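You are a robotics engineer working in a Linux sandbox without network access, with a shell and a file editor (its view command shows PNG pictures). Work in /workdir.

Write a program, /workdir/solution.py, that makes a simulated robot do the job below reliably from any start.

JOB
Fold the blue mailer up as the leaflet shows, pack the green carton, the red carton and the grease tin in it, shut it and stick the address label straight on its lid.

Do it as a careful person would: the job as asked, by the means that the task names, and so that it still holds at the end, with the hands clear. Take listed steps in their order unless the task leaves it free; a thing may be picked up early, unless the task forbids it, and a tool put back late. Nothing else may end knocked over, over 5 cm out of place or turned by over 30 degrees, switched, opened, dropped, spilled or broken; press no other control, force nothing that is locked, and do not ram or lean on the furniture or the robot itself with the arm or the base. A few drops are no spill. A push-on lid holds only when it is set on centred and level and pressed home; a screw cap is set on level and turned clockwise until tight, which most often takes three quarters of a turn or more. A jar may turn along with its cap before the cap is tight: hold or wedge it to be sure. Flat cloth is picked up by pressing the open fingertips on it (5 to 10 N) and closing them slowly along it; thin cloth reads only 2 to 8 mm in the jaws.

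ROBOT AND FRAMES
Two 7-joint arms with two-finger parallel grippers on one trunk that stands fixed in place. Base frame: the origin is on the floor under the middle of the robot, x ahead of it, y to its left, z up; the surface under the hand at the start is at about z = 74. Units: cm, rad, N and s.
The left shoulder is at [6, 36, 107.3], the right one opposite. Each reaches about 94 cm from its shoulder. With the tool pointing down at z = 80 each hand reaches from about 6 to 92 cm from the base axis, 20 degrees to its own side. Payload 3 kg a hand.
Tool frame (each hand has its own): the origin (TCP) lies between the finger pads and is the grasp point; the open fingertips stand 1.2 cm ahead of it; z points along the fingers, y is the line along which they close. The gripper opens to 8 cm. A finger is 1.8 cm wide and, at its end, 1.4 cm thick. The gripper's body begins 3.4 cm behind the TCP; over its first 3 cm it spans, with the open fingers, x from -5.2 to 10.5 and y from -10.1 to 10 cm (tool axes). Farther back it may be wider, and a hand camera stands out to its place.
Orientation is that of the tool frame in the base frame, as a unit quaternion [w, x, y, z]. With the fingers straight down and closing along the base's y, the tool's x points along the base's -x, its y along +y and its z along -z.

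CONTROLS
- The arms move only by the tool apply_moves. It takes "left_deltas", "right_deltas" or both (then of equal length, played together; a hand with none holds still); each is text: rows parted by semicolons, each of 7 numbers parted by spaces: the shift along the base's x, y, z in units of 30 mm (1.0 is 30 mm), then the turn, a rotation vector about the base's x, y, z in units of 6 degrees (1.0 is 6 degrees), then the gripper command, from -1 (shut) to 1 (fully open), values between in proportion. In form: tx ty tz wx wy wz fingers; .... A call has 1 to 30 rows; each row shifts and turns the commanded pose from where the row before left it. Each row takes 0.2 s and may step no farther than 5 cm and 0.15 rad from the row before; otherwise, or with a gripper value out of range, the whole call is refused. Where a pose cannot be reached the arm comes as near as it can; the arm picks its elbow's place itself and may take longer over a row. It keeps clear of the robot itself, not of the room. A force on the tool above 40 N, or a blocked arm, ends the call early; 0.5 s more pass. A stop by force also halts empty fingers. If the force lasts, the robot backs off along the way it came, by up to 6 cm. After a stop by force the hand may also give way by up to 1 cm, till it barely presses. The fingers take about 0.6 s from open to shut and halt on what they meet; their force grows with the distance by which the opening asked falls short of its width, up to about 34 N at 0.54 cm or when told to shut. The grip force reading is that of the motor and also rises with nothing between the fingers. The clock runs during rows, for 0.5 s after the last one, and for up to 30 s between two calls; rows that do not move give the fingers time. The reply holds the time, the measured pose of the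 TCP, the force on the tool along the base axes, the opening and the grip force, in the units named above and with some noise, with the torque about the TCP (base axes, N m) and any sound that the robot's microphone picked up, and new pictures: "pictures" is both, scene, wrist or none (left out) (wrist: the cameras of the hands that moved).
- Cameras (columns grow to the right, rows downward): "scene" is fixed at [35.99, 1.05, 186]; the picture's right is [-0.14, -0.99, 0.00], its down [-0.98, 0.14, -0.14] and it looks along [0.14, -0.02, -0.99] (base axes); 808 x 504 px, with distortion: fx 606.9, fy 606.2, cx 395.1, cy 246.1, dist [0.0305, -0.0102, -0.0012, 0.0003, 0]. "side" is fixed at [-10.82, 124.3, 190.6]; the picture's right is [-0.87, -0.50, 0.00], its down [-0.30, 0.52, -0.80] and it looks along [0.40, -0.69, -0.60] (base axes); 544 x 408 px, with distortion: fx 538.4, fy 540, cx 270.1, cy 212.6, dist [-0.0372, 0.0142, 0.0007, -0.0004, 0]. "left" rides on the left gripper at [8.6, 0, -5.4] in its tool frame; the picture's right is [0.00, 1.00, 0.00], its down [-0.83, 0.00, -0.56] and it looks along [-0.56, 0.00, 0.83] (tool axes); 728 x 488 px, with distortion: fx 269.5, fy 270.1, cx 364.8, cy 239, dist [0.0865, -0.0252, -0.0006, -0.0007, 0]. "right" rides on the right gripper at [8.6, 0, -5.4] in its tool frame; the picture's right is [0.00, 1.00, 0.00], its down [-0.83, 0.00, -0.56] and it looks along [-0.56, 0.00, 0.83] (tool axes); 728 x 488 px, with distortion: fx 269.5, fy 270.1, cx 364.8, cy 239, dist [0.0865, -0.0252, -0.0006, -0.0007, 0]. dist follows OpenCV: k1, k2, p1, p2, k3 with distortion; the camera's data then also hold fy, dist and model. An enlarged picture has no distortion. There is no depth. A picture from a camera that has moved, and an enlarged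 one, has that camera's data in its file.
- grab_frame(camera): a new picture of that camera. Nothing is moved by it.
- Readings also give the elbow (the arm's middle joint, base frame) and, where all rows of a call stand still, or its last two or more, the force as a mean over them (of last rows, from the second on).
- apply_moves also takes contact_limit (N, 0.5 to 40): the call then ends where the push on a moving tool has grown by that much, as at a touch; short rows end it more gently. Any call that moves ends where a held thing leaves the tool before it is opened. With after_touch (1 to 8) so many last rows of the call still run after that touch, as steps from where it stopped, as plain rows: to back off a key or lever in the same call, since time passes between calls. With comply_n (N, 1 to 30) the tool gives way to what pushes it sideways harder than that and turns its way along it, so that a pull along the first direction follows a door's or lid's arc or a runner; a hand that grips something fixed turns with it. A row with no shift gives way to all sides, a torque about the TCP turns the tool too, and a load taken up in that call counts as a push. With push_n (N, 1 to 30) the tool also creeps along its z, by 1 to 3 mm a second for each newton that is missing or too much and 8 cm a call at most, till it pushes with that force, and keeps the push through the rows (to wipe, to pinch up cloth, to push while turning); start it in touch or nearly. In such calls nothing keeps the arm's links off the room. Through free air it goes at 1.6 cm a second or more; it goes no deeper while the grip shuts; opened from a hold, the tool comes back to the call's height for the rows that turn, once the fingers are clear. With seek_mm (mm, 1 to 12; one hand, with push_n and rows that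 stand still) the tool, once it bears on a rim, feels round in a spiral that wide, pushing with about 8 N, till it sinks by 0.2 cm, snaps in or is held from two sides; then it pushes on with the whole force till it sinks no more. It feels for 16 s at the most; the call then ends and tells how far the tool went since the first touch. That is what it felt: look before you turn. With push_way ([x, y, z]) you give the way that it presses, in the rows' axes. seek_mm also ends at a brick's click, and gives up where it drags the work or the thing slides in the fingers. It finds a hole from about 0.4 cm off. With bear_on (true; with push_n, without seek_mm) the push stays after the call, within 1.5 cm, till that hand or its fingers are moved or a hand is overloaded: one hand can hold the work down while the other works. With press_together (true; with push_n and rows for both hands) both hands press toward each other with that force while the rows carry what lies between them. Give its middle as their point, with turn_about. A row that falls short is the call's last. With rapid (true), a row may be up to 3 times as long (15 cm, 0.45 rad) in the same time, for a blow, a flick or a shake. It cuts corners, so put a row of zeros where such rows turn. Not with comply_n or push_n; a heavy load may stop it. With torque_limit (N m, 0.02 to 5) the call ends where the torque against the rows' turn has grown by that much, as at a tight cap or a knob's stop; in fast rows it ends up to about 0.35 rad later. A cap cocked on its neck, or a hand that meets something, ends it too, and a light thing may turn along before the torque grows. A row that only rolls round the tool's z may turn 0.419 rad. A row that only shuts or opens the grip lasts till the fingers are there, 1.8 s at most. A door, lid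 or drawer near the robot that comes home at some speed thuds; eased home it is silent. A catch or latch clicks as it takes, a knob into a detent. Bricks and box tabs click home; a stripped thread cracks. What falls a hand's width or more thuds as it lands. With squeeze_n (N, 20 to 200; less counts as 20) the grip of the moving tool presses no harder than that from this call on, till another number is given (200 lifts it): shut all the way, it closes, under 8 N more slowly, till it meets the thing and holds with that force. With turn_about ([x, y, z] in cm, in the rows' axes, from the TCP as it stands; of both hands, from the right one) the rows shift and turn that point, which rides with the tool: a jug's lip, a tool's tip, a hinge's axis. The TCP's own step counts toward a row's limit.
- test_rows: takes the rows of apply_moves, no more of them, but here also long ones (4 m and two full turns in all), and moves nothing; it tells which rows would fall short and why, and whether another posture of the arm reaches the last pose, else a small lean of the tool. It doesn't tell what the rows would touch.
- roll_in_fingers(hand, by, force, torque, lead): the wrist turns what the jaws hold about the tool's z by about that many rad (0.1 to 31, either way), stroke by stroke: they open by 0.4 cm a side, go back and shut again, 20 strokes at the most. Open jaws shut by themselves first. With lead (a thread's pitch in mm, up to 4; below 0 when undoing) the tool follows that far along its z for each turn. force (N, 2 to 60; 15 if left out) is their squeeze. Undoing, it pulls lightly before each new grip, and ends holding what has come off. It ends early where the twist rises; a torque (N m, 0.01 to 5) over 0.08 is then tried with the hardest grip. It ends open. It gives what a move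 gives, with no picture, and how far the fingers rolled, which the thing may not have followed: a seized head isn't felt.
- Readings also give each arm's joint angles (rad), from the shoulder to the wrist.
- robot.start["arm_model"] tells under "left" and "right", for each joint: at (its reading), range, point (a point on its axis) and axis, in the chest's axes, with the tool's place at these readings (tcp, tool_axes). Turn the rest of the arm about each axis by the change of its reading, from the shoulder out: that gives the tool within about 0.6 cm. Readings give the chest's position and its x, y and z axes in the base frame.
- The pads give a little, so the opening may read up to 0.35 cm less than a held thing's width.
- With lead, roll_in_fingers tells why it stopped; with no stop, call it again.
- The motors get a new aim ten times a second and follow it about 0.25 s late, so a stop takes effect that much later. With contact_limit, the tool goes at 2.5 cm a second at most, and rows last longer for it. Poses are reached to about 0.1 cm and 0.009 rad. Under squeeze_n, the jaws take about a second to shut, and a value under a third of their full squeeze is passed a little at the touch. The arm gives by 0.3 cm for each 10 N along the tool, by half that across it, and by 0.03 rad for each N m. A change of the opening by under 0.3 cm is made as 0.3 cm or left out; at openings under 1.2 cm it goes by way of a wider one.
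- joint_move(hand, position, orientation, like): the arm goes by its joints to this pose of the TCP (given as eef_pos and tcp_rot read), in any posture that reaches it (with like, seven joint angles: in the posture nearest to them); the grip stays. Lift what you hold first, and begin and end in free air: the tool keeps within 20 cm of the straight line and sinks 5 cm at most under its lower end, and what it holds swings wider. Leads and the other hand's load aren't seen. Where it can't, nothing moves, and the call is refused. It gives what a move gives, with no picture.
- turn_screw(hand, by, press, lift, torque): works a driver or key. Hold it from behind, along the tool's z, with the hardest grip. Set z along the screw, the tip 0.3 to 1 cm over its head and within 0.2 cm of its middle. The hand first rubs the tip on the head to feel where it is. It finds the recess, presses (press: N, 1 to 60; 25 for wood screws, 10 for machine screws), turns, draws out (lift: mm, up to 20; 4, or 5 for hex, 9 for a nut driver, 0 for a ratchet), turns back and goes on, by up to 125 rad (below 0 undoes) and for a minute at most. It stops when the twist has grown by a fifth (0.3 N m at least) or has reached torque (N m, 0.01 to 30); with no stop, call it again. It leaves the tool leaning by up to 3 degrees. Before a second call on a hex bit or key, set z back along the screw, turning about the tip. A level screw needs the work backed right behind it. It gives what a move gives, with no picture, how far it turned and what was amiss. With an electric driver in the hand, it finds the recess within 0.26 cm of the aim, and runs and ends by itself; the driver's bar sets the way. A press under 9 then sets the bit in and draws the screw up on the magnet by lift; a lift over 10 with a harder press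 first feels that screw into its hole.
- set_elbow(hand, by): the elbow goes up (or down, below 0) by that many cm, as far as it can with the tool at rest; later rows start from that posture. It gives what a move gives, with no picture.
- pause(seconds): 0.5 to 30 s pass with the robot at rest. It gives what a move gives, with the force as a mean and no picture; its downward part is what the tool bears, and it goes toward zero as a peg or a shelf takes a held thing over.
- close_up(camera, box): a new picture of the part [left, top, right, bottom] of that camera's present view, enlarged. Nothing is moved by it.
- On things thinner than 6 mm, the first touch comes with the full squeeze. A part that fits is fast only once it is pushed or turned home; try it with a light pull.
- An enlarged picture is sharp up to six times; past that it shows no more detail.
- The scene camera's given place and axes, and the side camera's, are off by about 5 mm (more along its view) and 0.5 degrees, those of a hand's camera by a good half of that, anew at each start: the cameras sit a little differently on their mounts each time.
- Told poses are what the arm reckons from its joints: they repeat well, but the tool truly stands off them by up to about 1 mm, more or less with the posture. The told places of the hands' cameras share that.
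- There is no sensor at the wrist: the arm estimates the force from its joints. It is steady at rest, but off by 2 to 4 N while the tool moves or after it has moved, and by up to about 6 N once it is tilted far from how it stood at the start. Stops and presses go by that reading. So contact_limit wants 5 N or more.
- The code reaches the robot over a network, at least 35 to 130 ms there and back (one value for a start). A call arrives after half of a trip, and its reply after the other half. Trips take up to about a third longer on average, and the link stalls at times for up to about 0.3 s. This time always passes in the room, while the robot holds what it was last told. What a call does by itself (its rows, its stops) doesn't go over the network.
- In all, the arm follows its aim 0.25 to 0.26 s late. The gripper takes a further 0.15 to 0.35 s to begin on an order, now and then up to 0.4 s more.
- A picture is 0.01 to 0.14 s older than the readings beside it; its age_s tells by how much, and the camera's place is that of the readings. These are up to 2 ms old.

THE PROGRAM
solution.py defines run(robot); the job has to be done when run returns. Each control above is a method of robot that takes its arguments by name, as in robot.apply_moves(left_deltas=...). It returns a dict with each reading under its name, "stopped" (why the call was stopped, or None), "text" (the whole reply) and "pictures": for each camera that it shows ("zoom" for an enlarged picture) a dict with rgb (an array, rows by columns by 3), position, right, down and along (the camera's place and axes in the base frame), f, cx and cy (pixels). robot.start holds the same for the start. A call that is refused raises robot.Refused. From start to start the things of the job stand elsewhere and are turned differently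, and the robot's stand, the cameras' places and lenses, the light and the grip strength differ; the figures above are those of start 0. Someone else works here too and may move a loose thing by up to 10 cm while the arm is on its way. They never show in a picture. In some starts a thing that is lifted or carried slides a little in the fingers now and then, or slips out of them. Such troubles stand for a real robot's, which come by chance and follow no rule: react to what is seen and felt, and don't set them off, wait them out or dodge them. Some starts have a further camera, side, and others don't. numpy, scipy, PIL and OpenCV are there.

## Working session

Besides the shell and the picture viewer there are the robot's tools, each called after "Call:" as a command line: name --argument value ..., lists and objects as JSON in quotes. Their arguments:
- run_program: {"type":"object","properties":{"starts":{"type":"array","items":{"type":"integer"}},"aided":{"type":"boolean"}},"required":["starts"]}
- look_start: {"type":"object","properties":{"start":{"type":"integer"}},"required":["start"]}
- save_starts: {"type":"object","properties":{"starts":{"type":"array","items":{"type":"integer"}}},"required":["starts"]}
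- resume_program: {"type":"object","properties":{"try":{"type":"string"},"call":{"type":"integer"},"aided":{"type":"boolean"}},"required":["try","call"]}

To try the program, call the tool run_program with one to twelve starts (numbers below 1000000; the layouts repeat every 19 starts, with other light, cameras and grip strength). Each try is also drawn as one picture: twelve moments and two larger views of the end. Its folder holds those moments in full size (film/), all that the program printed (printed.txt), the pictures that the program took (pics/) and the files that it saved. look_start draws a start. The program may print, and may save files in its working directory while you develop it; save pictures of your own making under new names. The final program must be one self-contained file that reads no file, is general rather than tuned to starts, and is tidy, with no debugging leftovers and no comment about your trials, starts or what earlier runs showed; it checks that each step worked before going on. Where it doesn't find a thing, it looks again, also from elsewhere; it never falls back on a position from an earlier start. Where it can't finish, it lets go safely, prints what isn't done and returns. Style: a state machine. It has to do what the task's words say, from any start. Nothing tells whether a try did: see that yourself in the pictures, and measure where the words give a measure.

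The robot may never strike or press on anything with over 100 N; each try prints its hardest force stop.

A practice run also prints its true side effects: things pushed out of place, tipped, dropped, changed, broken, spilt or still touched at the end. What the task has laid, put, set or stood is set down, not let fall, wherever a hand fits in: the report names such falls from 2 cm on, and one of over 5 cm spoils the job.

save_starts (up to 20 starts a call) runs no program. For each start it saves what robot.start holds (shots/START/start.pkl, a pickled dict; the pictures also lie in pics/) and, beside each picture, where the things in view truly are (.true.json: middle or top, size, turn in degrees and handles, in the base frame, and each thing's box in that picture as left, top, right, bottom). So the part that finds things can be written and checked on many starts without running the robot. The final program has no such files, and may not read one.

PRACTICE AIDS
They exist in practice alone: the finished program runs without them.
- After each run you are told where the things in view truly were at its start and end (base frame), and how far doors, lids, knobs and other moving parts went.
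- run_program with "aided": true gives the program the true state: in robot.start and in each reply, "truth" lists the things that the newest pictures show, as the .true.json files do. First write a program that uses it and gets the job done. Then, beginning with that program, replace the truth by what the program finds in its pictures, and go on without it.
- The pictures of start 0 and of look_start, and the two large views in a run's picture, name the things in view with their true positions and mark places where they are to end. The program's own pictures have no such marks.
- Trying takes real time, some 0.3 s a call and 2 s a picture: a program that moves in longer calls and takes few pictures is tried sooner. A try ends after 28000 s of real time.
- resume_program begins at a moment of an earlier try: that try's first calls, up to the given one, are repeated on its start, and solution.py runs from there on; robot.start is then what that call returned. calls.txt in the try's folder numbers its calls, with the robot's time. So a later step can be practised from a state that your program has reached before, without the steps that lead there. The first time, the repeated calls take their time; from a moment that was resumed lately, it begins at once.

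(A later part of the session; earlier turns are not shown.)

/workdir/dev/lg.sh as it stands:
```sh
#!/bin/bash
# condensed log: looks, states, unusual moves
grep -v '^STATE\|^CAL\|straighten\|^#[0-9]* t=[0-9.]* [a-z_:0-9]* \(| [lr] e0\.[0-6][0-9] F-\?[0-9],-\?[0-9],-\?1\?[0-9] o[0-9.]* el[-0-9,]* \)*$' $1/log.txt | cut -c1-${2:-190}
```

```bash
cd /workdir && sed -n 330,640p dev/f/60_job.py
```

```text
        self.go(frame, [tips_at((9.5, 0, 4.5), tool(-90), 4.5, 3), tips_at((10, -1, 9.3), tool(-90), 4.5),
                        tips_at((17, -3, 11), tool(-90), 4.5), tips_at((23, -6, 20), tool(-70), 4.5)])

    # -------- states: packing

    def centre(self):
        self.tick_off('fold the mailer')
        return 'centre' if self.recentre(2.5) else 'pick'

    def recentre(self, tolerance):
        """Brings the box to the place for packing and shutting, if it is farther from it than that."""
        goal = self.bench.place_for('packing', 1)
        if self.mailer.offset_from(goal) < tolerance:
            return False
        self.expect('lid')
        frame, grip, leave = self.anchor(1)
        self.carry(frame, grip, goal, 1.5)
        self.go(goal, aid=leave)
        self.stand_back()
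        return True

    def next_good(self):
        return next((name for name in SLOTS if f'pack the {name}' in self.to_do), None)

    def pick(self):
        """Takes up the next of the goods, unless it lies in the mailer."""
        name = self.next_good()
        if not name:
            return 'wing'
        self.expect('lid')
        good = self.eyes.seek(GOODS[name], self.places[name])
        if good:
            self.places[name] = good.top
        if (np.abs(self.mailer.from_base(self.places[name])[:2]) < (9, HALF_DEPTH)).all():
            self.tick_off(f'pack the {name}')
            return 'pick'
        if not good:
            raise Trouble(f'the {name} is not seen')
        pose = self.hover_over(name, good)
        self.arms.move({'left': [pose.shifted(dz=6), pose.shifted(dz=2.5)]})
        if self.arms.touch_down('left', pose, 0.4, 10) > 0.5:
            raise Trouble(f'the fingers do not get down beside the {name}')
        self.arms.move({'left': [pose, pose.using(4.3, 5)]})
        self.arms.confirm_hold('left', name, 4.55, 5.3)
        self.arms.move({'left': [pose.shifted(dz=2, jaws=4.3, rows=3), pose.shifted(dz=9, jaws=4.3)]})
        return 'place'

    def hover_over(self, name, good):
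        """Comes down over the thing till it is twice seen in the same place, and gives the pose to grip it in."""
        slot, yaw = SLOTS[name], -20.0
        for height in (14, 6, 6, 6, 6, None):
            top = vec(*good.top[:2], self.bench.height_at(good.top) + GOOD_HEIGHT)
            if name == 'grease tin':                            # leaning away, the hand reaches nearer
                self.lean = np.interp(top[0], (27, 42), (18, 0))
                R = tool(0, self.lean)
            else:
                self.lean, yaw = 0.0, wrap(good.yaw, np.clip(yaw - 90, -130, -95), 180)
                R = rot_z(yaw) @ DOWN
            pose = tips_at(top - rise(slot.depth) + R[:, 0] * slot.off_centre, R, 6.2)
            if height is None:
                break
            if height == 6 and np.linalg.norm((pose.shifted(dz=6).p - self.arms.aim['left'].p)) < 0.6:
                return pose
            self.arms.move({'left': [pose.shifted(dz=height)]}, **FAST)
            good = self.eyes.find(GOODS[name], good.top, ['left'])
            if not good:
                break
            self.places[name] = good.top
        raise Trouble(f'the {name} does not stay in sight and in place')

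    def place(self):
        """Lays the cartons side by side on the floor, and the tin on them."""
        if 'left' not in self.arms.held:
            return 'pick'
        name = self.arms.held['left'].name
        slot = SLOTS[name]
        low = tips_at((-slot.u, slot.v - slot.off_centre, 2.6 + 2.5 * sin(self.lean)), tool(-90, self.lean), 4.3)
        frame = self.approach(-1, [low.shifted(20 + slot.u, -9, 9), low.shifted(0, -4, 9), low.shifted(dz=7.4)])
        self.go(frame, [low.shifted(dz=7.4), low.shifted(dz=4.5)])
        self.places[name] = self.mailer.to_base((slot.u, slot.v, 2.5))
        self.arms.touch_down('left', frame.place(low), 0.3, 10)
        self.go(frame, frame.take(self.arms.aim['left']).using(5.6, 4))
        self.go(frame, [low.shifted(dz=4.5, jaws=5.6, rows=4), low.shifted(dz=6.4, jaws=5.6),
                        low.shifted(0, -6, 11, jaws=5.6), low.shifted(20 + slot.u, -9, 14, jaws=5.6)])
        self.stand_back()
        return 'pick'

    # -------- states: the lid

    def wing(self):
        """Folds a wing of the lid so far that it springs back to just inside the side wall."""
        side = next((side for side in (1, -1) if self.folds[END[side] + ' wing'] < 86), None)
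        if not side:
            return 'crease_tuck'
        if self.recentre(6):
            return 'wing'
        name = END[side] + ' wing'
        self.expect('lid', **{name: 93.0})
        frame, _, leave = self.anchor(side)
        now = self.folds[name] - 8 * (self.folds[name] > 20)
        start, last = on_wing(now, 3, gap=1), on_wing(80)
        self.go(frame, [start.shifted(7, 0, 8, rows=1), start.shifted(4, 0, 2, rows=1), start], step=4)
        self.go(frame, [on_wing(angle) for angle in (0, 10, 20, 30, 45, 60, 75, 90, 105, 120, 140, 150, 160)
                        if angle >= now - 5])
        self.arms.wait(8)
        self.go(frame, [on_wing(135), on_wing(110), last, last.shifted(4, -2, 8, R=tool(-90))])
        self.go(frame, aid=leave)
        self.stand_back()
        return 'wing'

    def crease_tuck(self):
        """Starts the tuck flap's crease in the jaws, so that the flap leans forward."""
        self.expect('lid', 'tuck')
        frame, _, leave = self.anchor(-1)
        now = self.folds['tuck'] * (self.folds['tuck'] > 10)
        self.go(frame, [tips_at((16, 3, 29), tool(-30), 4), tuck_pinch(now, 4, 1, off=5), tuck_pinch(now, 4, 3),
                        tuck_pinch(now, 0, 5)])
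        self.hold_card(frame.work, 'tuck flap')
        self.go(frame, [tuck_pinch(angle) for angle in (8, 16, 24, 32, 40, 50) if angle > min(now, 45)])
        self.expect('lid', tuck=25.0)
        self.arms.wait(3)
        self.go(frame, [tuck_pinch(40), tuck_pinch(28), tuck_pinch(25, 4, 4), tuck_pinch(25, 4, 2, off=4)])
        self.go(frame, aid=leave)
        self.stand_back()
        return 'shut'

    def shut(self):
        """Folds the tuck flap down against the lid and, holding both so, swings the lid shut."""
        lid, tuck = self.folds['lid'], self.folds['tuck']
        if lid > 82:
            self.folds.update(SHUT)
            self.tick_off('shut the lid')
            return 'take_label'
        self.expect(**SHUT)
        astride = lid < 62
        if lid < 18:
            self.fold_tuck()
        elif astride:
            self.take_ridge(lid, tuck)
        else:
            self.approach(-1, on_lid(lid, 6.5).shifted(dz=6))
        for legs in SWING:
            legs = [leg for leg in legs if leg[0] > self.folds['lid'] + 2]
            if legs and astride:
                self.look()
                self.go(self.mailer.facing(-1), [astride_ridge(*leg) for leg in legs])
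                self.folds.update(lid=legs[-1][0] - 6.0, tuck=legs[-1][1] + 4.0)
        self.look()
        frame, start = self.mailer.facing(-1), self.folds['lid'] + 7
        self.go(frame, [on_lid(start, 5.5), on_lid(start + 1, 6.5)])
        self.folds.update(lid=start - 6, tuck=178 - start)
        self.look()
        frame = self.mailer.facing(-1)
        self.go(frame, [on_lid(lid, 6.5) for lid in (80, 85, 91, 97) if lid > start])
        self.arms.wait(12)
        self.go(frame, [on_lid(91, 6.5), on_lid(84, 6.5), on_lid(84, 6.5).shifted(dz=8)])
        self.stand_back()
        return 'shut'

    def fold_tuck(self):
        """One finger bears the tuck flap down while the other backs the upright lid."""
        frame = self.approach(-1, [on_tuck_edge(25, 1, above=9).shifted(du=10), on_tuck_edge(25, 1, above=5)])
        self.go(frame, [on_tuck_edge(25, 2, above=1), on_tuck_edge(25, 3, above=0.2)]
                + [on_tuck_edge(tuck) for tuck in (30, 38, 46, 58, 70, 82)])
        self.go(frame, [astride_ridge(4, tuck, 0, slack) for tuck, slack in ((100, 0.8), (110, 0.5), (118, 0.1))])
        self.folds.update(lid=3.0, tuck=118.0)

    def take_ridge(self, lid, tuck):
        """Gets astride the tuck crease of a lid that has sprung half open."""
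        tilt = 10.0
        first = astride_ridge(lid, tuck, tilt, 0.4, 0.7)
        frame = self.approach(-1, first.shifted(dz=7, jaws=8))
        self.go(frame, [first.shifted(dz=2, jaws=8), first]
                + [astride_ridge(lid + 3, tuck + (116 - tuck) * share, tilt, 0, 0.7 + 0.3 * share)
                   for share in (0.2, 0.4, 0.6, 0.8, 1)])
        self.folds['tuck'] = 116.0

    # -------- states: the label

    def is_on_lid(self, label):
        return (np.abs(self.mailer.from_base(label.top)[:2]) < (9, HALF_DEPTH)).all()

    def take_label(self):
        """Pinches the label by the end that stands out from its feeder, and peels it off."""
        self.expect()
        label = self.eyes.seek(LABEL, self.bench.label.top)
        if label and self.is_on_lid(label):
            return 'smooth_label'
        if not label or abs(label.top[2] - TABLE - FEEDER_TOP) > 1:
            raise Trouble('the label is not seen on its feeder')
        self.go(label_frame(label), tips_at((0, 4, 17), tool(0, -35), 3), **FAST)
        feeder = self.follow_label(label)
        self.go(feeder, [tips_at((0, 2, 16), rot_x(32) @ tool(0, -35), 3), label_pinch(0, -4.6, 11, 58, 3, 1),
                         label_pinch(0, -4.8, 8, 58, 3, 2), label_pinch(0, -4.5, 6.5, 58, 3, 2)], **FAST)
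        self.follow_label(label)
        self.go(feeder, [label_pinch(0, v, z, 58, jaws, rows) for v, z, jaws, rows in (
            (-3.4, 6.5, 3, 4), (-3.2, 7.3, 2.2, 4), (-2.7, 8.1, 1.6, 4), (-2.2, 8.8, 1.3, 4))])
        self.go(feeder, label_pinch(0, -2.2, 8.8, 58, 0, 5))
        self.arms.confirm_hold('right', 'label', 0.012, 0.3)
        self.go(feeder, [label_pinch(0, -1.4, 11, 58, 0, 6), label_pinch(0, 2, 16, 58, 0, 8)])
        return 'stick_label'

    def follow_label(self, before):
        """The label's frame, if it is still where it was."""
        label = self.eyes.find(LABEL, before.top, ['right'])
        if not label or label_frame(label).offset_from(label_frame(before), 4) > 1.2:
            raise Trouble('the label is not where it was')
        return label_frame(label)

    def stick_label(self):
        """Lays the label's free end on the lid, pins it there and lets go of the other end."""
        def pinch(v, z, jaws=0.0, rows=3):
            pose = label_pinch(LABEL_U, v, z, 35, jaws, rows)
            return pose._replace(p=pose.p + pose.R @ shift, R=pose.R @ turn)

        if 'right' not in self.arms.held:
            return 'take_label'
        turn, shift = np.eye(3), np.zeros(3)
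        pin = tips_at((LABEL_U, 2.3, RIM), tool(90, 30), 2.4, corner=(0.85, 0, TIP))
        frame = self.approach(1, [label_pinch(LABEL_U, -3, 18, 58, 0, 1), pinch(-3, 15, rows=1)])
        self.go(frame, pinch(-1.45, 12.5), [tips_at((-12, 8, 22), tool(135), 2.4), pin.shifted(0, 3.2, 7)])
        turn, shift = self.eyes.find_held_label('right', 'left')
        frame = self.approach(1, pinch(-1.45, 12.5))
        self.go(frame, [pinch(-1.45, 11.2, rows=5), pinch(-2.1, 10, rows=4)])
        del self.arms.held['right']                             # from here on the glue holds it
        self.go(frame, [pinch(-2.4, 9.1, rows=4), pinch(-2.55, 8.4, rows=4)])
        self.go(frame, aid=[pin.shifted(dz=1, rows=3), pin.shifted(dz=0.2, rows=3), pin.shifted(dz=-0.35, rows=6)])
        self.go(frame, pinch(-2.55, 8.4, 1.5, 5))
        self.go(frame, [pinch(v, z, 1.5) for v, z in ((-3.05, 8.4), (-3.75, 8.4), (-4.75, 8.4), (-6.5, 8.6))])
        self.go(frame, [pinch(-9, 14, 1.5), tips_at((16, -6, 22), tool(0), 1.5)],
                [pin.shifted(dz=1, rows=3), pin.shifted(dz=7)])
        self.stand_back()
        return 'smooth_label'

    def smooth_label(self):
        """Dabs the label down along its length, and presses the lid home beside it."""
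        label = self.label_on_lid()
        dabs = [tips_at((-label.x, label.y + v, RIM), tool(-90), 2.2) for v in (3, 0, -3)]
        frame = self.approach(-1, dabs[0].shifted(dz=7))
        self.go(frame, [dab.shifted(dz=dz, rows=rows) for dab in dabs
                        for dz, rows in ((2, 2), (0.35, 3), (-0.25, 4), (0.35, 3), (2, 2))])
        touch = tips_at((-label.x, -4.1, RIM), tool(-90), 8)
        frame = self.approach(-1, touch.shifted(dz=9))
        self.go(frame, [touch.shifted(dz=4), touch.shifted(dz=0.4, rows=6), touch.shifted(dz=-1.0, rows=5)])
        self.arms.wait(5)
        self.go(frame, [touch.shifted(dz=0.4, rows=4), touch.shifted(dz=9)])
        self.stand_back()
        return 'inspect'

    def label_on_lid(self):
        """The label's place, turn and height in the mailer's frame."""
        label = self.eyes.seek(LABEL, self.mailer.to_base((LABEL_U, 0, RIM)))
        if not label or not self.is_on_lid(label):
            raise Trouble('the label is not seen on the lid')
        return Stuck(*self.mailer.from_base(label.top), wrap(label.yaw - self.mailer.yaw, -90, 180))

    def inspect(self):
        label = self.label_on_lid()
        if label.z > RIM + 0.35:                                # the lid or the label still stands up
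            return 'smooth_label'
        if abs(label.turn) < 6 and abs(label.x) < 5.8 and abs(label.y) < 1.6:
            self.tick_off('stick the label')
        return 'done'

    # -------- states: when something goes wrong

    def recover(self):
        """Takes the hands away, sees how things stand, and goes back to the step."""
        self.withdraw(keep=(*SLOTS, 'label'))
        if self.mailer:
            self.stand_back(in_doubt=True)
        return self.interrupted

    def withdraw(self, keep=()):
        """Sets down and lets go of all but the things to keep, and backs the hands out to their parks."""
        arms = self.arms
        arms.settle(HANDS)
        for hand, hold in list(arms.held.items()):
            if hold.name not in (*keep, 'tuck flap'):
                with suppress(Trouble):
                    depth = arms.tips(hand)[2] - TABLE - 0.5
                    arms.touch_down(hand, arms.aim[hand].shifted(dz=-depth), max(depth / 30, 0.2))
        ways = {}
        for hand in HANDS:
            here = arms.aim[hand]
            if hand not in arms.held or arms.held[hand].name not in keep:
                here = here.using(min(arms.opening(hand) + 2, 8), 4)
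            if self.mailer and arms.tips(hand)[2] < TABLE + 30:
                ways[hand] = way_out(here, self.mailer.facing(1 if hand == 'right' else -1))
        for leg in range(3):
            try:
                arms.move({hand: [way[leg]] for hand, way in ways.items()}, step=2)
            except Trouble:
                arms.settle(HANDS)
        arms.park()
        arms.settle(HANDS)


def run(robot):
    job = Job(robot)
    try:
        job.run()
    finally:
        if job.to_do:
            with suppress(Trouble):
                job.withdraw()
            print('Not done:', ', '.join(job.to_do))
```

```bash
cd /workdir && cat dev/f/32_eyes.py dev/f/34_eyes.py dev/f/90_dev.py dev/f/91_truth.py
```

```text
# ---------------------------------------------------------------- what the things look like

def blank_shape():
    names, creases = list(PANELS), []
    for index, panel in enumerate(PANELS.values()):
        if panel.parent:
            way = np.abs(panel.outward[::-1])
            ends = panel.outline[np.abs((panel.outline - panel.hinge) @ panel.outward) < 0.01] @ way
            creases.append((index, names.index(panel.parent), panel.hinge + way * ends.mean(), way, np.ptp(ends) / 2))
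    return Shape(BLUE, [panel.outline for panel in PANELS.values()], CARD, creases)


def mailer_placing(frame, folds):
    R, t = map(np.array, zip(*(placement(name, folds) for name in PANELS)))
    return frame.R @ R, frame.to_base(t)


def rectangle(half_u, v0, v1):
    return np.array([(-half_u, v0), (half_u, v0), (half_u, v1), (-half_u, v1)])


def turned(outline, yaw):
    return outline @ rot_z(yaw)[:2, :2].T


Thing = namedtuple('Thing', 'top yaw')          # the middle of its top, and how it is turned


class Rigid(Shape):
    """A thing that lies level: a coloured patch on its top and, if it has a size, four coloured sides."""

    def __init__(self, colour, patch, size=None):
        self.patch = patch
        outlines, self.R, self.t = [patch], [np.eye(3)], [np.zeros(3)]
        for turn in (0, 90, 180, 270) if size else ():
            half, away = size[turn // 90 % 2] / 2, size[1 - turn // 90 % 2] / 2
            outlines.append(rectangle(half, -size[2], 0))
            self.R.append(rot_z(turn) @ rot_x(90))
            self.t.append(rot_z(turn) @ vec(0, -away, 0))
        super().__init__(colour, outlines, spacing=0.25)

    def placing(self, values):
        x, y, z, yaw = values
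        return rot_z(yaw) @ self.R, self.t @ rot_z(yaw).T + (x, y, z)

    def find(self, views, points):
        """The thing, if the views show it clearly among the points, which lie at about the height of its top."""
        middle, fits = self.patch.mean(0), []
        for view in views:
            evidence = ramp(np.nan_to_num(view.plan(self.colour, points)), 0.55, 0.85)
            evidence = cv2.morphologyEx(evidence, cv2.MORPH_CLOSE, np.ones((3, 3), np.uint8))
            (x, y, yaw), score = search(evidence, points, lambda yaw: [turned(self.patch - middle, yaw)],
                                        range(-180, 0, 10), 0.8)
            if score > 0.3:
                ways = [fit(self, self.placing, (*(vec(x, y) - turned(middle, way)), points[0, 0, 2], way),
                            (1, 1, 0.7, 8), views, (1, 0.6, 0.35, 0.2, 0.15))
                        for way in (yaw, yaw + 180)[:1 + middle.any()]]
                fits.append(max(ways, key=lambda way: cover(self, self.placing(way.x), views)))
        best = max((result for result in fits if self.is_clear(result)), key=Fit.merit, default=None)
        return best and Thing(best.x[:3], best.x[3])

    def is_clear(self, result):
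        return result.clearest > 0.55 * len(self.rim[0])


MAILER = blank_shape()
CARTON = (8.0, 5.0, 1.45)
GOODS = {'green carton': Rigid(GREEN, rectangle(4, 0, 2.5), CARTON),
         'red carton': Rigid(RED, rectangle(4, 0, 2.5), CARTON),
         'grease tin': Rigid(BLUE, rectangle(1.9, -0.8, 0.8))}
LABEL = Rigid(WHITE, rectangle(3, -4, 4))
BOARD = rectangle(6, -12.5, 12.5)
BOARD_TOP, FEEDER_TOP, GOOD_HEIGHT = 0.8, 7.5, 1.6


# ---------------------------------------------------------------- finding the things

FLAT = dict.fromkeys(PANELS, 0.0)
OVERHEAD = rise(1e4)
TABLE_GRID = grid(10, 106, -62, 66, TABLE, 0.5)
MOUNT_SPREAD = (0.5, 0.5, 0.8, 0.5, 0.5, 0.5) + (0.25, 0.25, 0.4, 0.3, 0.3, 0.3) * 2
LOOKOUT = {'left': [Pose(vec(66, 20, 102), tool(0), None)], 'right': [Pose(vec(66, -20, 102), tool(0), None)]}
PINCHED = vec(0, 0, 3.6)                        # the middle of a label that is held as planned (tool axes)
SPRUNG_TOGETHER = {'floor': 'back', 'left top': 'left inner', 'right top': 'right inner'}


def around(point, radius, cell=0.25):
    x, y, z = point
    return grid(x - radius, x + radius, y - radius, y + radius, z, cell)


def merged(views, colour, points):
    """The most of the colour that any of the views has at each point."""
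    return np.nan_to_num(np.fmax.reduce([view.plan(colour, points) for view in views]))


def shadow(frame, folds, eye):
    """The mailer's outlines as they fall on the table when seen from the eye."""
    return [eye[:2] + (rim - eye)[:, :2] * (TABLE - eye[2]) / (rim - eye)[:, 2:]
            for rim in MAILER.outlines(mailer_placing(frame, folds), eye)]


def search_mailer(evidence, points, near, folds, eye):
    def outlines_at(yaw):
        return [rim - (near.x, near.y) for rim in shadow(Frame(near.x, near.y, yaw), folds, eye)]

    return Frame(*search(evidence, points, outlines_at, near.yaw + np.arange(-48, 49, 4), 1.5)[0])


class Sighting(namedtuple('Sighting', 'frame folds fit')):
    def share(self):
        return self.fit.found / max(self.fit.sought, 100)


def fit_mailer(views, frame, folds, free):
    def read(x):
        return Frame(*x[:3]), dict(zip(PANELS, x[3:]))

    spread = [1, 1, 3] + [12 if name in free else 0.01 if name == 'floor' else 2 for name in PANELS]
    result = fit(MAILER, lambda x: mailer_placing(*read(x)), [frame.x, frame.y, frame.yaw, *map(folds.get, PANELS)],
                 spread, views, (1.2, 0.7, 0.4, 0.25, 0.2))
    frame, fitted = read(result.x)
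    return Sighting(frame, dict(folds, **{name: fitted[name] for name in free}), result)


def scan_folds(views, frame, folds, free):
    """Tries each free fold through its range, for the angles at which the mailer best covers the blue."""
    for name in free:
        names = name, SPRUNG_TOGETHER.get(name, name)
        trials = [folds] + [dict(folds, **dict.fromkeys(names, angle)) for angle in np.arange(0.0, 101, 10)]
        folds = max(trials, key=lambda trial: cover(MAILER, mailer_placing(frame, trial), views))
    return folds


def sight_mailer(views, frame, guesses, free):
    """Starts from each guess at the folds, and tries other places and folds while these fit better."""
    def best_of(starts, *known):
        sightings = [*known] + [fit_mailer(views, *start, free) for start in starts]
        return max(sightings, key=lambda sighting: sighting.fit.merit() + 4 * (sighting is sightings[0]))

    best = best_of((frame, folds) for folds in guesses)
    points = around(frame.origin, 48, 0.5)
    evidence = np.nan_to_num(views[0].plan(BLUE, points), nan=0.4)
    for _ in range(4):
        starts = [(search_mailer(evidence, points, best.frame, folds, views[0].position), folds) for folds in guesses]
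        starts = [start for start in starts if start[0].offset_from(best.frame) > 1.2]
        scanned = scan_folds(views, best.frame, best.folds, free)
        if best.frame.offset_from(frame) > 1 or any(abs(scanned[name] - best.folds[name]) > 8 for name in free):
            starts.append((best.frame, scanned))
        before, best = best, best_of(starts, best)
        if best is before:
            break
    return best


def table_edge(views):
    """The x at which the wood begins."""
    points = grid(12, 56, -36, 36, TABLE, 0.2)
    wood = np.array([view.plan(WOOD, points) for view in views])
    steps = np.nansum(wood[..., 4:] - wood[..., :-4], axis=(0, 1))
    return points[0, 2 + steps.argmax(), 0]


def rear_and_board(views, mailer, edge):
    """The x of the leaflet's foot and the order board's frame, from where no view has bare wood."""
    x, y = TABLE_GRID[..., 0], TABLE_GRID[..., 1]
    blank = silhouette([(rim - TABLE_GRID[0, 0, :2]) / 0.5 for rim in shadow(mailer, FLAT, OVERHEAD)], x.shape)
    taken = np.uint8((merged(views, WOOD, TABLE_GRID) < 0.5) & (blank == 0) & (x > edge))
    taken = cv2.morphologyEx(taken, cv2.MORPH_OPEN, np.ones((5, 5), np.uint8))
    rear = x[(taken > 0) & (x > edge + 35) & (y > -15) & (y < 18)].min(initial=x.max())
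    board, score = search(taken * (x < rear), TABLE_GRID, lambda yaw: [turned(BOARD, yaw)], range(0, 180, 4), 1.5)
    if score < 0.4:
        raise Trouble('the order board is not seen')
    return rear, Frame(*board)


class Eyes:
    """Takes the pictures and finds the things in them."""

    def __init__(self, arms):
        self.arms = arms
        self.cameras = {name: Camera() for name in ('scene',) + HANDS}
        self.overhead = self.table = None

    def view(self, name):
        return View(self.arms.call('grab_frame', camera=name)['pictures'][name], self.cameras[name])

    def close_view(self, point, radius):
        """An enlarged picture from the scene camera round that point."""
        half = vec(1.3, 1) * self.overhead.focal[0] * radius / np.linalg.norm(point - self.overhead.position)
        middle = np.clip(self.overhead.project(point), half, self.overhead.size - half)
        box = np.clip([*(middle - half), *(middle + half)], 0, np.tile(self.overhead.size, 2)).astype(int)
        reply = self.arms.call('close_up', camera='scene', box=box.tolist())
        return View(reply['pictures']['zoom'], self.cameras['scene'])

    def views_of(self, point, radius, hands=HANDS):
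        return [self.close_view(point, radius)] + [self.view(hand) for hand in hands]

    def tour(self):
        """Whole pictures from all cameras with the hands parked, and from the hands at their lookouts."""
        self.arms.park()
        views = [self.view(name) for name in self.cameras]
        self.arms.move(LOOKOUT, **FAST)
        views += [self.view(hand) for hand in HANDS]
        self.arms.park()
        return views

    def survey(self):
        """Finds the flat blank and the bench; the blank also shows how the cameras sit on their mounts."""
        def place(x):
            for camera, mount in zip(self.cameras.values(), x[3:].reshape(-1, 6)):
                camera.mount = mount
            return mailer_placing(Frame(*x[:3]), FLAT)

        views = self.tour()
        self.overhead = views[0]
        for camera in self.cameras.values():
            camera.balance([view for view in views if view.camera is camera])
        rough = search_mailer(merged(views, BLUE, TABLE_GRID), TABLE_GRID, Frame(50, 0, -90), FLAT, OVERHEAD)
        result = fit(MAILER, place, [rough.x, rough.y, rough.yaw] + [0] * len(MOUNT_SPREAD), (5, 5, 10) + MOUNT_SPREAD,
                     views + [self.close_view(rough.to_base((0, 8, 0)), 27)], (2.5, 1.8, 1, 0.5, 0.3, 0.2, 0.2))
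        if result.found < max(0.7 * result.sought, 500):
            raise Trouble('the flat mailer is not seen clearly')
        mailer, edge = Frame(*result.x[:3]), table_edge(views[1:])
        rear, board = rear_and_board(views, mailer, edge)
        self.table = grid(edge - 4, rear, -62, 66, 0, 0.25)
        label = LABEL.find(views, self.table + rise(TABLE + FEEDER_TOP))
        if not label:
            raise Trouble('the address label is not seen')
        return mailer, Bench(edge, rear, board, label)

    def find_mailer(self, frame, guesses, free, parked):
        """Its frame and its folds, of which only the free ones are taken from the pictures."""
        flat = min(guesses[-1]['left outer'], guesses[-1]['right outer']) < 45
        middle = frame.to_base((0, 6 if guesses[-1]['back'] < 45 else 2, 5))
        best = sight_mailer(self.views_of(middle, 27 if flat else 18), frame, guesses, free)
        if parked and best.share() < 0.6:
            best = sight_mailer(self.tour(), best.frame, guesses, free)
        if best.share() < (0.5 if parked else 0.3):
            raise Trouble('the mailer is not seen clearly')
        return best.frame, best.folds

    def find(self, shape, near, hands=HANDS):
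        """The thing, if it is seen close to that point."""
        return shape.find(self.views_of(near, 14, hands), around(near, 16))

    def seek(self, shape, near):
        """Looks for the thing close to that point, and then over the whole table, also from the lookouts."""
        return self.find(shape, near) or shape.find(self.tour(), self.table + rise(near[2]))

    def find_held_label(self, hand, watcher):
        """The turn and shift (tool axes) that would bring the label in that hand to where it should be held."""
        def turn(x):
            return rot_y(x[3])

        def place(x):
            R = pose.R @ turn(x) @ rot_x(90 - x[4])
            return R[None], (pose.p + pose.R @ x[:3])[None]

        pose, views = self.arms.pose(hand), [self.view(watcher)]
        best = max((fit(LABEL, place, (*(PINCHED + (0, 0.3, slid)), angle, 5), (1, 0.15, 1, 12, 6), views,
                        (1.2, 0.7, 0.4, 0.25, 0.15)) for slid in (0, 1.2) for angle in (0, -18, 18)), key=Fit.merit)
        if not LABEL.is_clear(best):
            return np.eye(3), np.zeros(3)
        return turn(best.x).T, PINCHED - turn(best.x).T @ (best.x[:3] * (1, 0, 1))


# ================= dev only
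import sys, json, time, traceback
np.set_printoptions(precision=2, suppress=True, linewidth=200)
LOG = open('log.txt', 'w')
REC = open('looks.jsonl', 'w')
def log(*a):
    print(*a, file=LOG); LOG.flush()
def where():
    f = sys._getframe(); n = []
    while f:
        if f.f_code.co_name in Job.__dict__ and f.f_code.co_name not in ('go', 'run'): n.append('%s:%d' % (f.f_code.co_name, f.f_lineno))
        f = f.f_back
    return '<'.join(n)
TR = {}; ALL = {}; NC = [0]; PICS = []
def absorb(r):
    for t in r.get('truth') or []: TR[t['name']] = t; ALL[t['name']] = t
_call = Arms.call
def call(self, control, **k):
    try: r = _call(self, control, **k)
    except Trouble as e:
        log('REFUSED', e); NC[0] += 1; raise
    NC[0] += 1
    if control in ('grab_frame', 'close_up'):
        absorb(r); PICS.append((NC[0], k['camera'], control == 'close_up')); return r
    hs = [h for h in HANDS if h + '_deltas' in k or k.get('hand') == h]
    ex = [l for l in r['text'].split('\n') if not l.startswith(('left_', 'right_', 'chest', 'clock', 'stopped', 'stops so far')) and 'joints allow' not in l and l.strip()]
    log('#%d t=%.0f %s' % (NC[0], r['clock'], where().split('<')[0] if control == 'apply_moves' else control),
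        *['| %s e%.2f F%d,%d,%d o%.2f el%d,%d' % (h[0], np.linalg.norm(vec(*r[h + '_eef_pos']) - self.aim[h].p), *np.round(r[h + '_force']), r[h + '_opening'], *r[h + '_elbow'][:2]) for h in hs],
        (r['stopped'] or '')[:95], *[e[-110:] for e in ex])
    return r
Arms.call = call
_str = Arms.straighten
def straighten(self, hand):
    j = vec(*self.now[hand + '_joint angles']); _str(self, hand); log('   straighten', hand, j, vec(*self.now[hand + '_joint angles']))
Arms.straighten = straighten
NAMES = {'front': 'front wall', 'back': 'back wall', 'lid': 'lid', 'tuck': 'tuck flap'}
for e in END.values():
    NAMES.update({e + ' outer': e + ' outer wall', e + ' top': e + ' wall top', e + ' inner': e + ' inner wall', e + ' front ear': e + ' front ear', e + ' back ear': e + ' back ear', e + ' wing': e + ' lid wing'})
SHORT = {n: ''.join(w[0].upper() if w in ('left', 'right', 'front', 'back') else w[0] if w != 'ear' else '' for w in n.split()) if n not in ('lid', 'tuck') else n for n in NAMES}
PIV = {'front': (0, -5.66), 'back': (0, 5.66), 'lid': (0, 12.59), 'tuck': (0, 23.53)}
for sg, e in END.items():
    PIV.update({e + ' outer': (9.83 * sg, 0), e + ' top': (16.73 * sg, 0), e + ' inner': (17.41 * sg, 0), e + ' front ear': (9.48 * sg, -9.19), e + ' back ear': (9.48 * sg, 9.19), e + ' wing': (8.7 * sg, 17.9)})
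def true_state(folds):
    got = {n: TR['blue mailer ' + m]['now'] for n, m in NAMES.items() if 'blue mailer ' + m in TR}
    full = dict(folds, **got); P = []; Q = []; W = []
    m = TR.get('blue mailer')
    if m: P.append((0, 0)); Q.append(m['centre'][:2]); W.append(1)
    for n in got:
        chain = []; p = PANELS[n].parent
        while p != 'floor': chain.append(p); p = PANELS[p].parent
        w = 1 if all(c in got for c in chain) else .15
        if n in ('tuck', 'left wing', 'right wing') and w < 1: continue
        P.append(on_panel(n, full, *PIV[n], .15)[:2]); Q.append(TR['blue mailer ' + NAMES[n]]['pivot'][:2]); W.append(w)
    if not P: return None, got
    P, Q, W = np.array(P, float), np.array(Q, float), np.array(W)[:, None]
    pm, qm = (P * W).sum(0) / W.sum(), (Q * W).sum(0) / W.sum(); a, c = (P - pm) * W, Q - qm
    s_, c_ = (a[:, 0] * c[:, 1] - a[:, 1] * c[:, 0]).sum(), (a * c).sum()
    if m: s_ += 30 * sin(m['yaw']); c_ += 30 * cos(m['yaw'])
    if 'lid' in got: ax = TR['blue mailer lid']['axis']; s_ += 60 * ax[1]; c_ += 60 * ax[0]
    yaw = np.degrees(np.arctan2(s_, c_)); o = qm - rot_z(yaw)[:2, :2] @ pm
    return Frame(o[0], o[1], yaw), got
def fr(F): return F and [round(float(v), 2) for v in (F.x, F.y, F.yaw)]
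def record(kind, **k):
    REC.write(json.dumps(dict(kind=kind, where=where(), pics=list(PICS), truth=TR, **k)) + '\n'); REC.flush()
def fresh(): TR.clear(); PICS.clear()
def show(got): return ' '.join('%s=%.0f' % (SHORT[n], v) for n, v in got.items() if abs(v) > .9)
EDGES={0:28.5,1:25.5,2:38,3:24,4:29.5,5:29,6:43.5,7:34,8:40,9:29,10:40,11:25.5,12:39.5,13:39.5,14:34.5,15:39,16:34,17:34.5,18:40}
CENTRES=[(46.0,2.7),(43.3,-1),(50.7,-6.4),(35.5,7.5),(41.6,-3.1),(46.9,9.5),(56.3,16.5),(51,11.7),(56.4,8.1),(46,3.1),(56.6,-2.1),(38,4.2),(55.1,-4.8),(52.3,-2),(51.8,-2.1),(58.1,-3),(47.3,5.5),(46.3,6.4),(51.8,-6.1)]
REAR=[50.5,51,54,55,51.5,49,53.5,50.5,52.5,50.5,50,50.5,53.5,54,53.5,50,55,55,53.5]
def tframe(n): t = ALL[n]; return Frame(*t['centre'][:2], t['yaw'])
def tframe(n): t = ALL[n]; return Frame(*t['centre'][:2], t['yaw'])
def wrap_method(cls, name):
    def deco(f):
        orig = getattr(cls, name); setattr(cls, name, lambda self, *a, **k: f(orig, self, *a, **k)); return f
    return deco
LASTFIT = [None]
_sight = sight_mailer
def sight_mailer(*a):
    LASTFIT[0] = _sight(*a); return LASTFIT[0]
@wrap_method(Eyes, 'survey')
def _(orig, self):
    absorb(self.arms.now); fresh()
    try: M, B = orig(self)
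    finally: T, _ = true_state(FLAT); record('survey', true=fr(T))
    lay = int(np.argmin([np.hypot(M.x - x, M.y - y) for x, y in CENTRES]))
    log('layout', lay, fr(M), 'true', fr(T), 'edge %.1f rear %.1f' % (B.edge, B.rear), fr(B.board.frame), fr(label_frame(B.label)))
    log('CAL', json.dumps({n: [c.cast, *c.mount.round(3)] for n, c in self.cameras.items()}), json.dumps([B.edge, B.rear, fr(B.board.frame), B.label.top.tolist(), B.label.yaw]))
    return M, B
@wrap_method(Eyes, 'find_mailer')
def _(orig, self, frame, guesses, free, parked):
    fresh()
    try: return orig(self, frame, guesses, free, parked)
    finally:
        b = LASTFIT[0]; M, got = true_state(b.folds)
        record('mailer', prior=fr(frame), folds=guesses[0], guesses=guesses, free=free, true=fr(M), got=got, seen=fr(b.frame), seen_folds=b.folds)
        log('      LOOK', re.sub(r'^look:\d+<|<run.*', '', where()), fr(b.frame), 'd=%.2f s=%.2f' % (b.frame.offset_from(frame), b.share()), 'ERR=%.2f' % b.frame.offset_from(M) if M else '',
            *['%s=%.0f%s' % (SHORT.get(n, n), b.folds[n], '(%.0f)' % got[n] if n in got else '') for n in free], '|', show({n: v for n, v in got.items() if n not in free and abs(v - b.folds[n]) > 5 and n.split()[-1] not in ('top', 'inner')}))
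@wrap_method(Rigid, 'find')
def _(orig, self, views, points):
    r = orig(self, views, points); name = next((n for n, s in GOODS.items() if s is self), 'address label'); t = TR.get(name)
    record('find', name=name, near=points.mean((0, 1)).tolist())
    log('      FIND', name, len(views), r and (r.top, round(r.yaw, 1)), t and (t['centre'], t['yaw'], t['tilt'])); PICS.clear(); return r
@wrap_method(Eyes, 'find_held_label')
def _(orig, self, *a):
    fresh(); turn, shift = orig(self, *a); P = self.arms.pose('right'); t = TR.get('address label'); record('held', p=P.p.tolist(), R=P.R.tolist())
    log('      HELD', rotvec(turn), shift, t and ((t['centre'] - P.p) @ P.R, t['yaw'], t['tilt'])); return turn, shift
@wrap_method(Job, 'label_on_lid')
def _(orig, self):
    r = orig(self); log('      STUCK', vec(*r)); return r
STOP = None
class Halt(BaseException): pass
def _state(name):
    @wrap_method(Job, name)
    def _(orig, self):
        log('== %s' % name, 'call', NC[0])
        log('STATE', json.dumps(dict(state=name, call=NC[0], mailer=fr(self.mailer), folds=self.folds, hoped=self.hoped, to_do=self.to_do, side=self.side, tabs=self.tabs, squeezes=self.squeezes, lean=self.lean, interrupted=self.interrupted, held=self.arms.held, places={k: v.tolist() for k, v in self.places.items()})))
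        if name == STOP: raise Halt
        try: return orig(self)
        except Trouble as e: log('TROUBLE', e); raise
for _n in 'survey overhang front_wall square_up back_wall side_wall centre pick place wing crease_tuck shut take_label stick_label smooth_label inspect recover'.split(): _state(_n)
_run = run
def run(robot):
    try: _run(robot)
    except Halt: pass
    except Exception: log(traceback.format_exc()); print(traceback.format_exc()[-600:])
```

```bash
cd /workdir && for s in 32 34 29 28; do echo "=== $s"; dev/lg.sh runs/096_start$s 210 | sed -n '1,60p' | grep -n 'layout\|CAL\|TROUBLE\|force\|side_wall\|raise\|lock\|fold_ears\|recover' | head -24; done; grep CAL runs/096_start{32,34,29,28}/log.txt | cut -c1-30,250-
```

```text
=== 32
3:layout 13 [52.29, -2.01, -115.57] true [52.3, -2.01, -115.58] edge 40.0 rear 95.0 [62.5, 28.0, 88.0] [54.11, -44.9, -75.65]
23:== side_wall call 74
24:      LOOK approach:1216<take_front_wall:1231<side_wall:1386 [50.32, -4.57, -90.27] d=0.03 s=0.74 ERR=0.02 | 
25:      LOOK side_wall:1388 [59.99, -9.46, -90.21] d=0.12 s=0.74 ERR=0.04 B=73(73) | 
26:      LOOK fold_ears:1423<side_wall:1392 [59.96, -9.46, -89.91] d=0.08 s=0.66 ERR=0.07 B=65(66) LB=82 LF=74(76) | 
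27:#106 t=267 lock_side:1452 | l e4.40 F3,-1,6 o5.34 el28,23 stopped in row 7 (left hand): the force on the tool passed its limit at 45 N (the readings are 
28:TROUBLE stopped in row 7 (left hand): the force on the tool passed its limit at 45 N (the readings are from after the stop); the commanded pose is now the measured one
29:== recover call 106
30:      LOOK stand_back:1209<recover:1735 [59.45, -9.95, -93.46] d=1.32 s=0.80 ERR=0.08 Lo=51 Lt=21 Li=20 LF=89 LB=82 F=86 B=79 lid=1(1) | 
31:== side_wall call 114
32:      LOOK approach:1216<take_front_wall:1231<side_wall:1386 [59.46, -9.95, -93.49] d=0.01 s=0.59 ERR=0.04 | LF=83
33:      LOOK side_wall:1388 [60.06, -9.39, -89.81] d=0.31 s=0.71 ERR=0.04 B=73(74) | LF=82
34:#136 t=326 lock_side:1452 | l e4.48 F1,3,6 o5.38 el26,20 stopped in row 7 (left hand): the force on the tool passed its limit at 46 N (the readings are 
35:TROUBLE stopped in row 7 (left hand): the force on the tool passed its limit at 46 N (the readings are from after the stop); the commanded pose is now the measured one
36:== recover call 136
37:      LOOK stand_back:1209<recover:1735 [59.31, -9.98, -94.13] d=1.71 s=0.81 ERR=0.02 Lo=52 Lt=29 Li=26 LF=89 LB=82 F=84 B=79 lid=1(1) | 
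38:== side_wall call 144
39:      LOOK approach:1216<take_front_wall:1231<side_wall:1386 [59.3, -9.96, -94.2] d=0.03 s=0.63 ERR=0.01 | LF=82
40:      LOOK side_wall:1388 [60.05, -9.49, -90.34] d=0.04 s=0.73 ERR=0.07 B=74(74) | LF=80
41:#166 t=381 lock_side:1452 | l e0.75 F0,2,13 o5.42 el23,14 
42:      LOOK stand_back:1209<side_wall:1403 [58.86, -6.76, -96.8] d=4.11 s=0.81 ERR=0.06 Lo=11 Lt=52 Li=43 LF=99 LB=82 F=78 B=77 lid=1(1) | 
43:== side_wall call 178
44:      LOOK approach:1216<take_front_wall:1231<side_wall:1386 [58.85, -6.73, -96.88] d=0.05 s=0.72 ERR=0.07 | LF=76
45:      LOOK side_wall:1388 [60.02, -9.4, -90.18] d=0.08 s=0.66 ERR=0.04 B=73(73) | LF=76
=== 34
3:layout 15 [58.07, -3.05, -80.13] true [58.1, -2.97, -80.04] edge 40.0 rear 89.5 [56.0, 35.0, 176.0] [63.87, -36.35, -87.93]
20:== side_wall call 59
21:      LOOK approach:1216<take_front_wall:1231<side_wall:1386 [50.2, -4.83, -80.95] d=0.04 s=0.68 ERR=0.05 | 
22:      LOOK side_wall:1388 [53.89, -9.05, -90.09] d=0.10 s=0.68 ERR=0.11 B=74(74) | 
23:      LOOK fold_ears:1423<side_wall:1392 [53.9, -9.05, -90.05] d=0.01 s=0.64 ERR=0.10 B=65(65) LB=80 LF=75(77) | 
24:#91 t=240 lock_side:1452 | l e4.36 F-1,2,6 o5.39 el26,25 stopped in row 7 (left hand): the force on the tool passed its limit at 50 N (the readings are 
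25:TROUBLE stopped in row 7 (left hand): the force on the tool passed its limit at 50 N (the readings are from after the stop); the commanded pose is now the measured one
26:== recover call 91
27:      LOOK stand_back:1209<recover:1735 [53.34, -10.08, -93.83] d=1.83 s=0.84 ERR=0.12 Lo=52 Lt=25 Li=15 LF=85 LB=82 F=86 B=79 lid=1(1) | 
28:== side_wall call 99
29:      LOOK approach:1216<take_front_wall:1231<side_wall:1386 [53.32, -10.08, -93.83] d=0.01 s=0.64 ERR=0.11 | 
30:      LOOK side_wall:1388 [53.91, -8.86, -90.12] d=0.19 s=0.68 ERR=0.14 B=75(75) | 
31:#121 t=298 lock_side:1452 | l e4.24 F-1,2,4 o5.38 el26,25 stopped in row 7 (left hand): the force on the tool passed its limit at 50 N (the readings are 
32:TROUBLE stopped in row 7 (left hand): the force on the tool passed its limit at 50 N (the readings are from after the stop); the commanded pose is now the measured one
33:== recover call 121
34:      LOOK stand_back:1209<recover:1735 [52.95, -9.91, -94.74] d=2.23 s=0.85 ERR=0.13 Lo=53 Lt=34 Li=23 LF=84 LB=81 F=85 B=79 lid=1(1) | 
35:== side_wall call 129
36:      LOOK approach:1216<take_front_wall:1231<side_wall:1386 [52.94, -9.92, -94.7] d=0.01 s=0.67 ERR=0.11 | 
37:      LOOK side_wall:1388 [53.94, -8.88, -90.41] d=0.19 s=0.66 ERR=0.10 B=73(73) | 
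38:      LOOK stand_back:1209<side_wall:1403 [52.83, -8.35, -95.53] d=2.13 s=0.85 ERR=0.12 Lo=17 Lt=33 Li=21 LF=99 LB=81 F=85 B=79 lid=0(1) | 
39:== side_wall call 162
40:      LOOK approach:1216<take_front_wall:1231<side_wall:1386 [52.82, -8.35, -95.59] d=0.01 s=0.70 ERR=0.15 | LF=77
41:      LOOK side_wall:1388 [53.93, -8.96, -90.09] d=0.18 s=0.70 ERR=0.10 B=73(73) | LF=77
42:      LOOK fold_ears:1423<side_wall:1392 [53.94, -8.97, -90.09] d=0.01 s=0.70 ERR=0.11 B=73(72) LB=81 LF=98(77) | 
=== 29
3:layout 10 [56.55, -2.15, -100.03] true [56.58, -2.08, -100.01] edge 40.0 rear 90.0 [57.0, 30.5, 92.0] [54.84, -37.43, -99.25]
23:== side_wall call 74
24:      LOOK approach:1216<take_front_wall:1231<side_wall:1386 [50.25, -2.74, -90.35] d=0.01 s=0.80 ERR=0.07 | 
25:      LOOK side_wall:1388 [61.95, -6.0, -90.21] d=0.16 s=0.73 ERR=0.07 B=73(74) | 
26:      LOOK fold_ears:1423<side_wall:1392 [61.98, -5.92, -90.21] d=0.08 s=0.69 ERR=0.09 B=65(65) LB=81 LF=77(77) | 
27:#107 t=276 lock_side:1455 | l e0.11 F0,-1,2 o1.95 el26,17 stopped in row 12 (left hand): the held thing left the tool; the commanded pose is now the meas
28:#112 t=285 lock_side:1461 | l e0.18 F0,1,2 o1.30 el25,14  heard: click, click
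29:      LOOK stand_back:1209<side_wall:1403 [62.09, -6.05, -90.14] d=0.19 s=0.68 ERR=0.17 Lo=85 Lt=69 Li=60 LF=90 LB=90 F=88 B=91 lid=2 | 
30:== side_wall call 119
31:      LOOK approach:1216<take_front_wall:1231<side_wall:1386 [62.12, -6.07, -90.23] d=0.05 s=0.57 ERR=0.16 | 
32:      LOOK side_wall:1388 [61.88, -6.0, -90.01] d=0.07 s=0.57 ERR=0.15 B=91(91) | 
33:#141 t=339 lock_side:1452 | l e4.22 F0,-1,0 o5.38 el23,16 stopped in row 7 (left hand): the force on the tool passed its limit at 40 N (the readings are 
34:TROUBLE stopped in row 7 (left hand): the force on the tool passed its limit at 40 N (the readings are from after the stop); the commanded pose is now the measured one
35:== recover call 141
36:      LOOK stand_back:1209<recover:1735 [61.74, -5.86, -93.49] d=0.80 s=0.67 ERR=0.19 Lo=85 Lt=77 Li=60 LF=90 LB=90 F=88 B=91 lid=1 | 
37:== side_wall call 149
38:      LOOK approach:1216<take_front_wall:1231<side_wall:1386 [61.78, -5.87, -93.5] d=0.04 s=0.56 ERR=0.15 | 
39:      LOOK side_wall:1388 [61.91, -5.91, -90.21] d=0.22 s=0.58 ERR=0.14 B=91(91) | 
40:      LOOK stand_back:1209<side_wall:1403 [62.01, -6.01, -90.54] d=0.19 s=0.67 ERR=0.14 Lo=84 Lt=90 Li=87 LF=90 LB=90 F=89 B=91 lid=1 | 
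41:== side_wall call 183
42:== side_wall call 183
43:      LOOK approach:1216<take_front_wall:1231<side_wall:1386 [62.11, -6.01, -90.74] d=0.13 s=0.67 ERR=0.16 | 
44:      LOOK side_wall:1388 [59.42, 10.8, -90.1] d=0.35 s=0.66 ERR=0.13 | 
45:      LOOK fold_ears:1423<side_wall:1392 [59.38, 10.94, -90.22] d=0.17 s=0.68 ERR=0.11 RB=83 RF=76 | 
=== 28
3:layout 9 [46.03, 3.04, -99.72] true [45.98, 3.09, -99.67] edge 30.0 rear 81.5 [47.5, 35.0, 96.0] [47.07, -31.17, -101.39]
23:== side_wall call 74
24:      LOOK approach:1216<take_front_wall:1231<side_wall:1386 [49.34, 1.9, -90.46] d=0.01 s=0.83 ERR=0.11 | 
25:      LOOK side_wall:1388 [57.55, -0.37, -89.93] d=0.25 s=0.79 ERR=0.12 B=73(73) | 
26:      LOOK fold_ears:1423<side_wall:1392 [57.54, -0.39, -89.9] d=0.03 s=0.70 ERR=0.07 B=64(65) LB=79 LF=77(76) | 
27:#111 t=278 lock_side:1458 | l e0.11 F0,0,4 o0.94 el25,22  heard: click, click
28:      LOOK stand_back:1209<side_wall:1403 [57.76, -0.37, -90.78] d=0.38 s=0.73 ERR=0.07 Lo=84 Lt=89(82) Li=87 LF=77 LB=90 F=88 B=91 lid=1 | 
29:== side_wall call 119
30:== side_wall call 119
31:      LOOK approach:1216<take_front_wall:1231<side_wall:1386 [57.79, -0.34, -90.8] d=0.04 s=0.64 ERR=0.14 | 
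32:      LOOK side_wall:1388 [57.59, 15.89, -90.18] d=0.18 s=0.73 ERR=0.13 | 
33:      LOOK fold_ears:1423<side_wall:1392 [57.58, 15.91, -90.16] d=0.03 s=0.51 ERR=0.14 RB=86 RF=76 | 
34:#153 t=370 lock_side:1458 | r e0.16 F0,2,1 o1.00 el27,-18 stopped in row 3 (left hand): the force on the tool passed its limit at 40 N (the readings are  heard: click, click
35:TROUBLE stopped in row 3 (left hand): the force on the tool passed its limit at 40 N (the readings are from after the stop); the commanded pose is now the measured one
36:== recover call 153
37:#154 t=371 withdraw:1746 | l e3.98 F1,-2,1 o0.29 el22,25 stopped in row 4 (left hand): the force on the tool changed by as much as was asked; the comman
38:      LOOK stand_back:1209<recover:1735 [57.56, 15.92, -90.24] d=0.03 s=0.83 ERR=0.11 Ro=86 Rt=88 Ri=87 RF=89 RB=90 F=89 B=90 lid=0(1) | 
39:== side_wall call 162
40:      LOOK approach:1216<take_front_wall:1231<side_wall:1386 [57.62, 15.92, -90.34] d=0.08 s=0.75 ERR=0.20 | 
41:      LOOK side_wall:1388 [57.57, 15.93, -89.97] d=0.10 s=0.67 ERR=0.16 | 
42:      LOOK stand_back:1209<side_wall:1403 [57.54, 15.93, -89.91] d=0.04 s=0.85 ERR=0.15 Ro=87 Rt=83 Ri=100 RF=89 RB=90 F=89 B=90 lid=-1(-1) | 
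43:== side_wall call 187
44:      LOOK approach:1216<take_front_wall:1231<side_wall:1386 [57.6, 15.95, -89.96] d=0.07 s=0.79 ERR=0.19 | 
45:      LOOK side_wall:1388 [57.58, 16.04, -89.72] d=0.12 s=0.69 ERR=0.21 | 
runs/096_start32/log.txt:CAL {014]} [39.9999999999999, 95.0, [62.5, 28.0, 88.0], [54.10949449190929, -44.89696164754279, 81.65974664742316], -75.65045304840017]
runs/096_start34/log.txt:CAL {, -0.382]} [39.9999999999999, 89.5, [56.0, 35.0, 176.0], [63.872992982836934, -36.34828333352239, 81.62269175800685], -87.93479685857966]
runs/096_start29/log.txt:CAL {0.235]} [39.9999999999999, 90.0, [57.0, 30.5, 92.0], [54.83831732496779, -37.43170583819627, 81.58228132398989], -99.25459013854946]
runs/096_start28/log.txt:CAL {98, 0.187]} [29.999999999999936, 81.5, [47.5, 35.0, 96.0], [47.068184307704456, -31.17030098959004, 81.60257233324408], -101.39156181864364]
```

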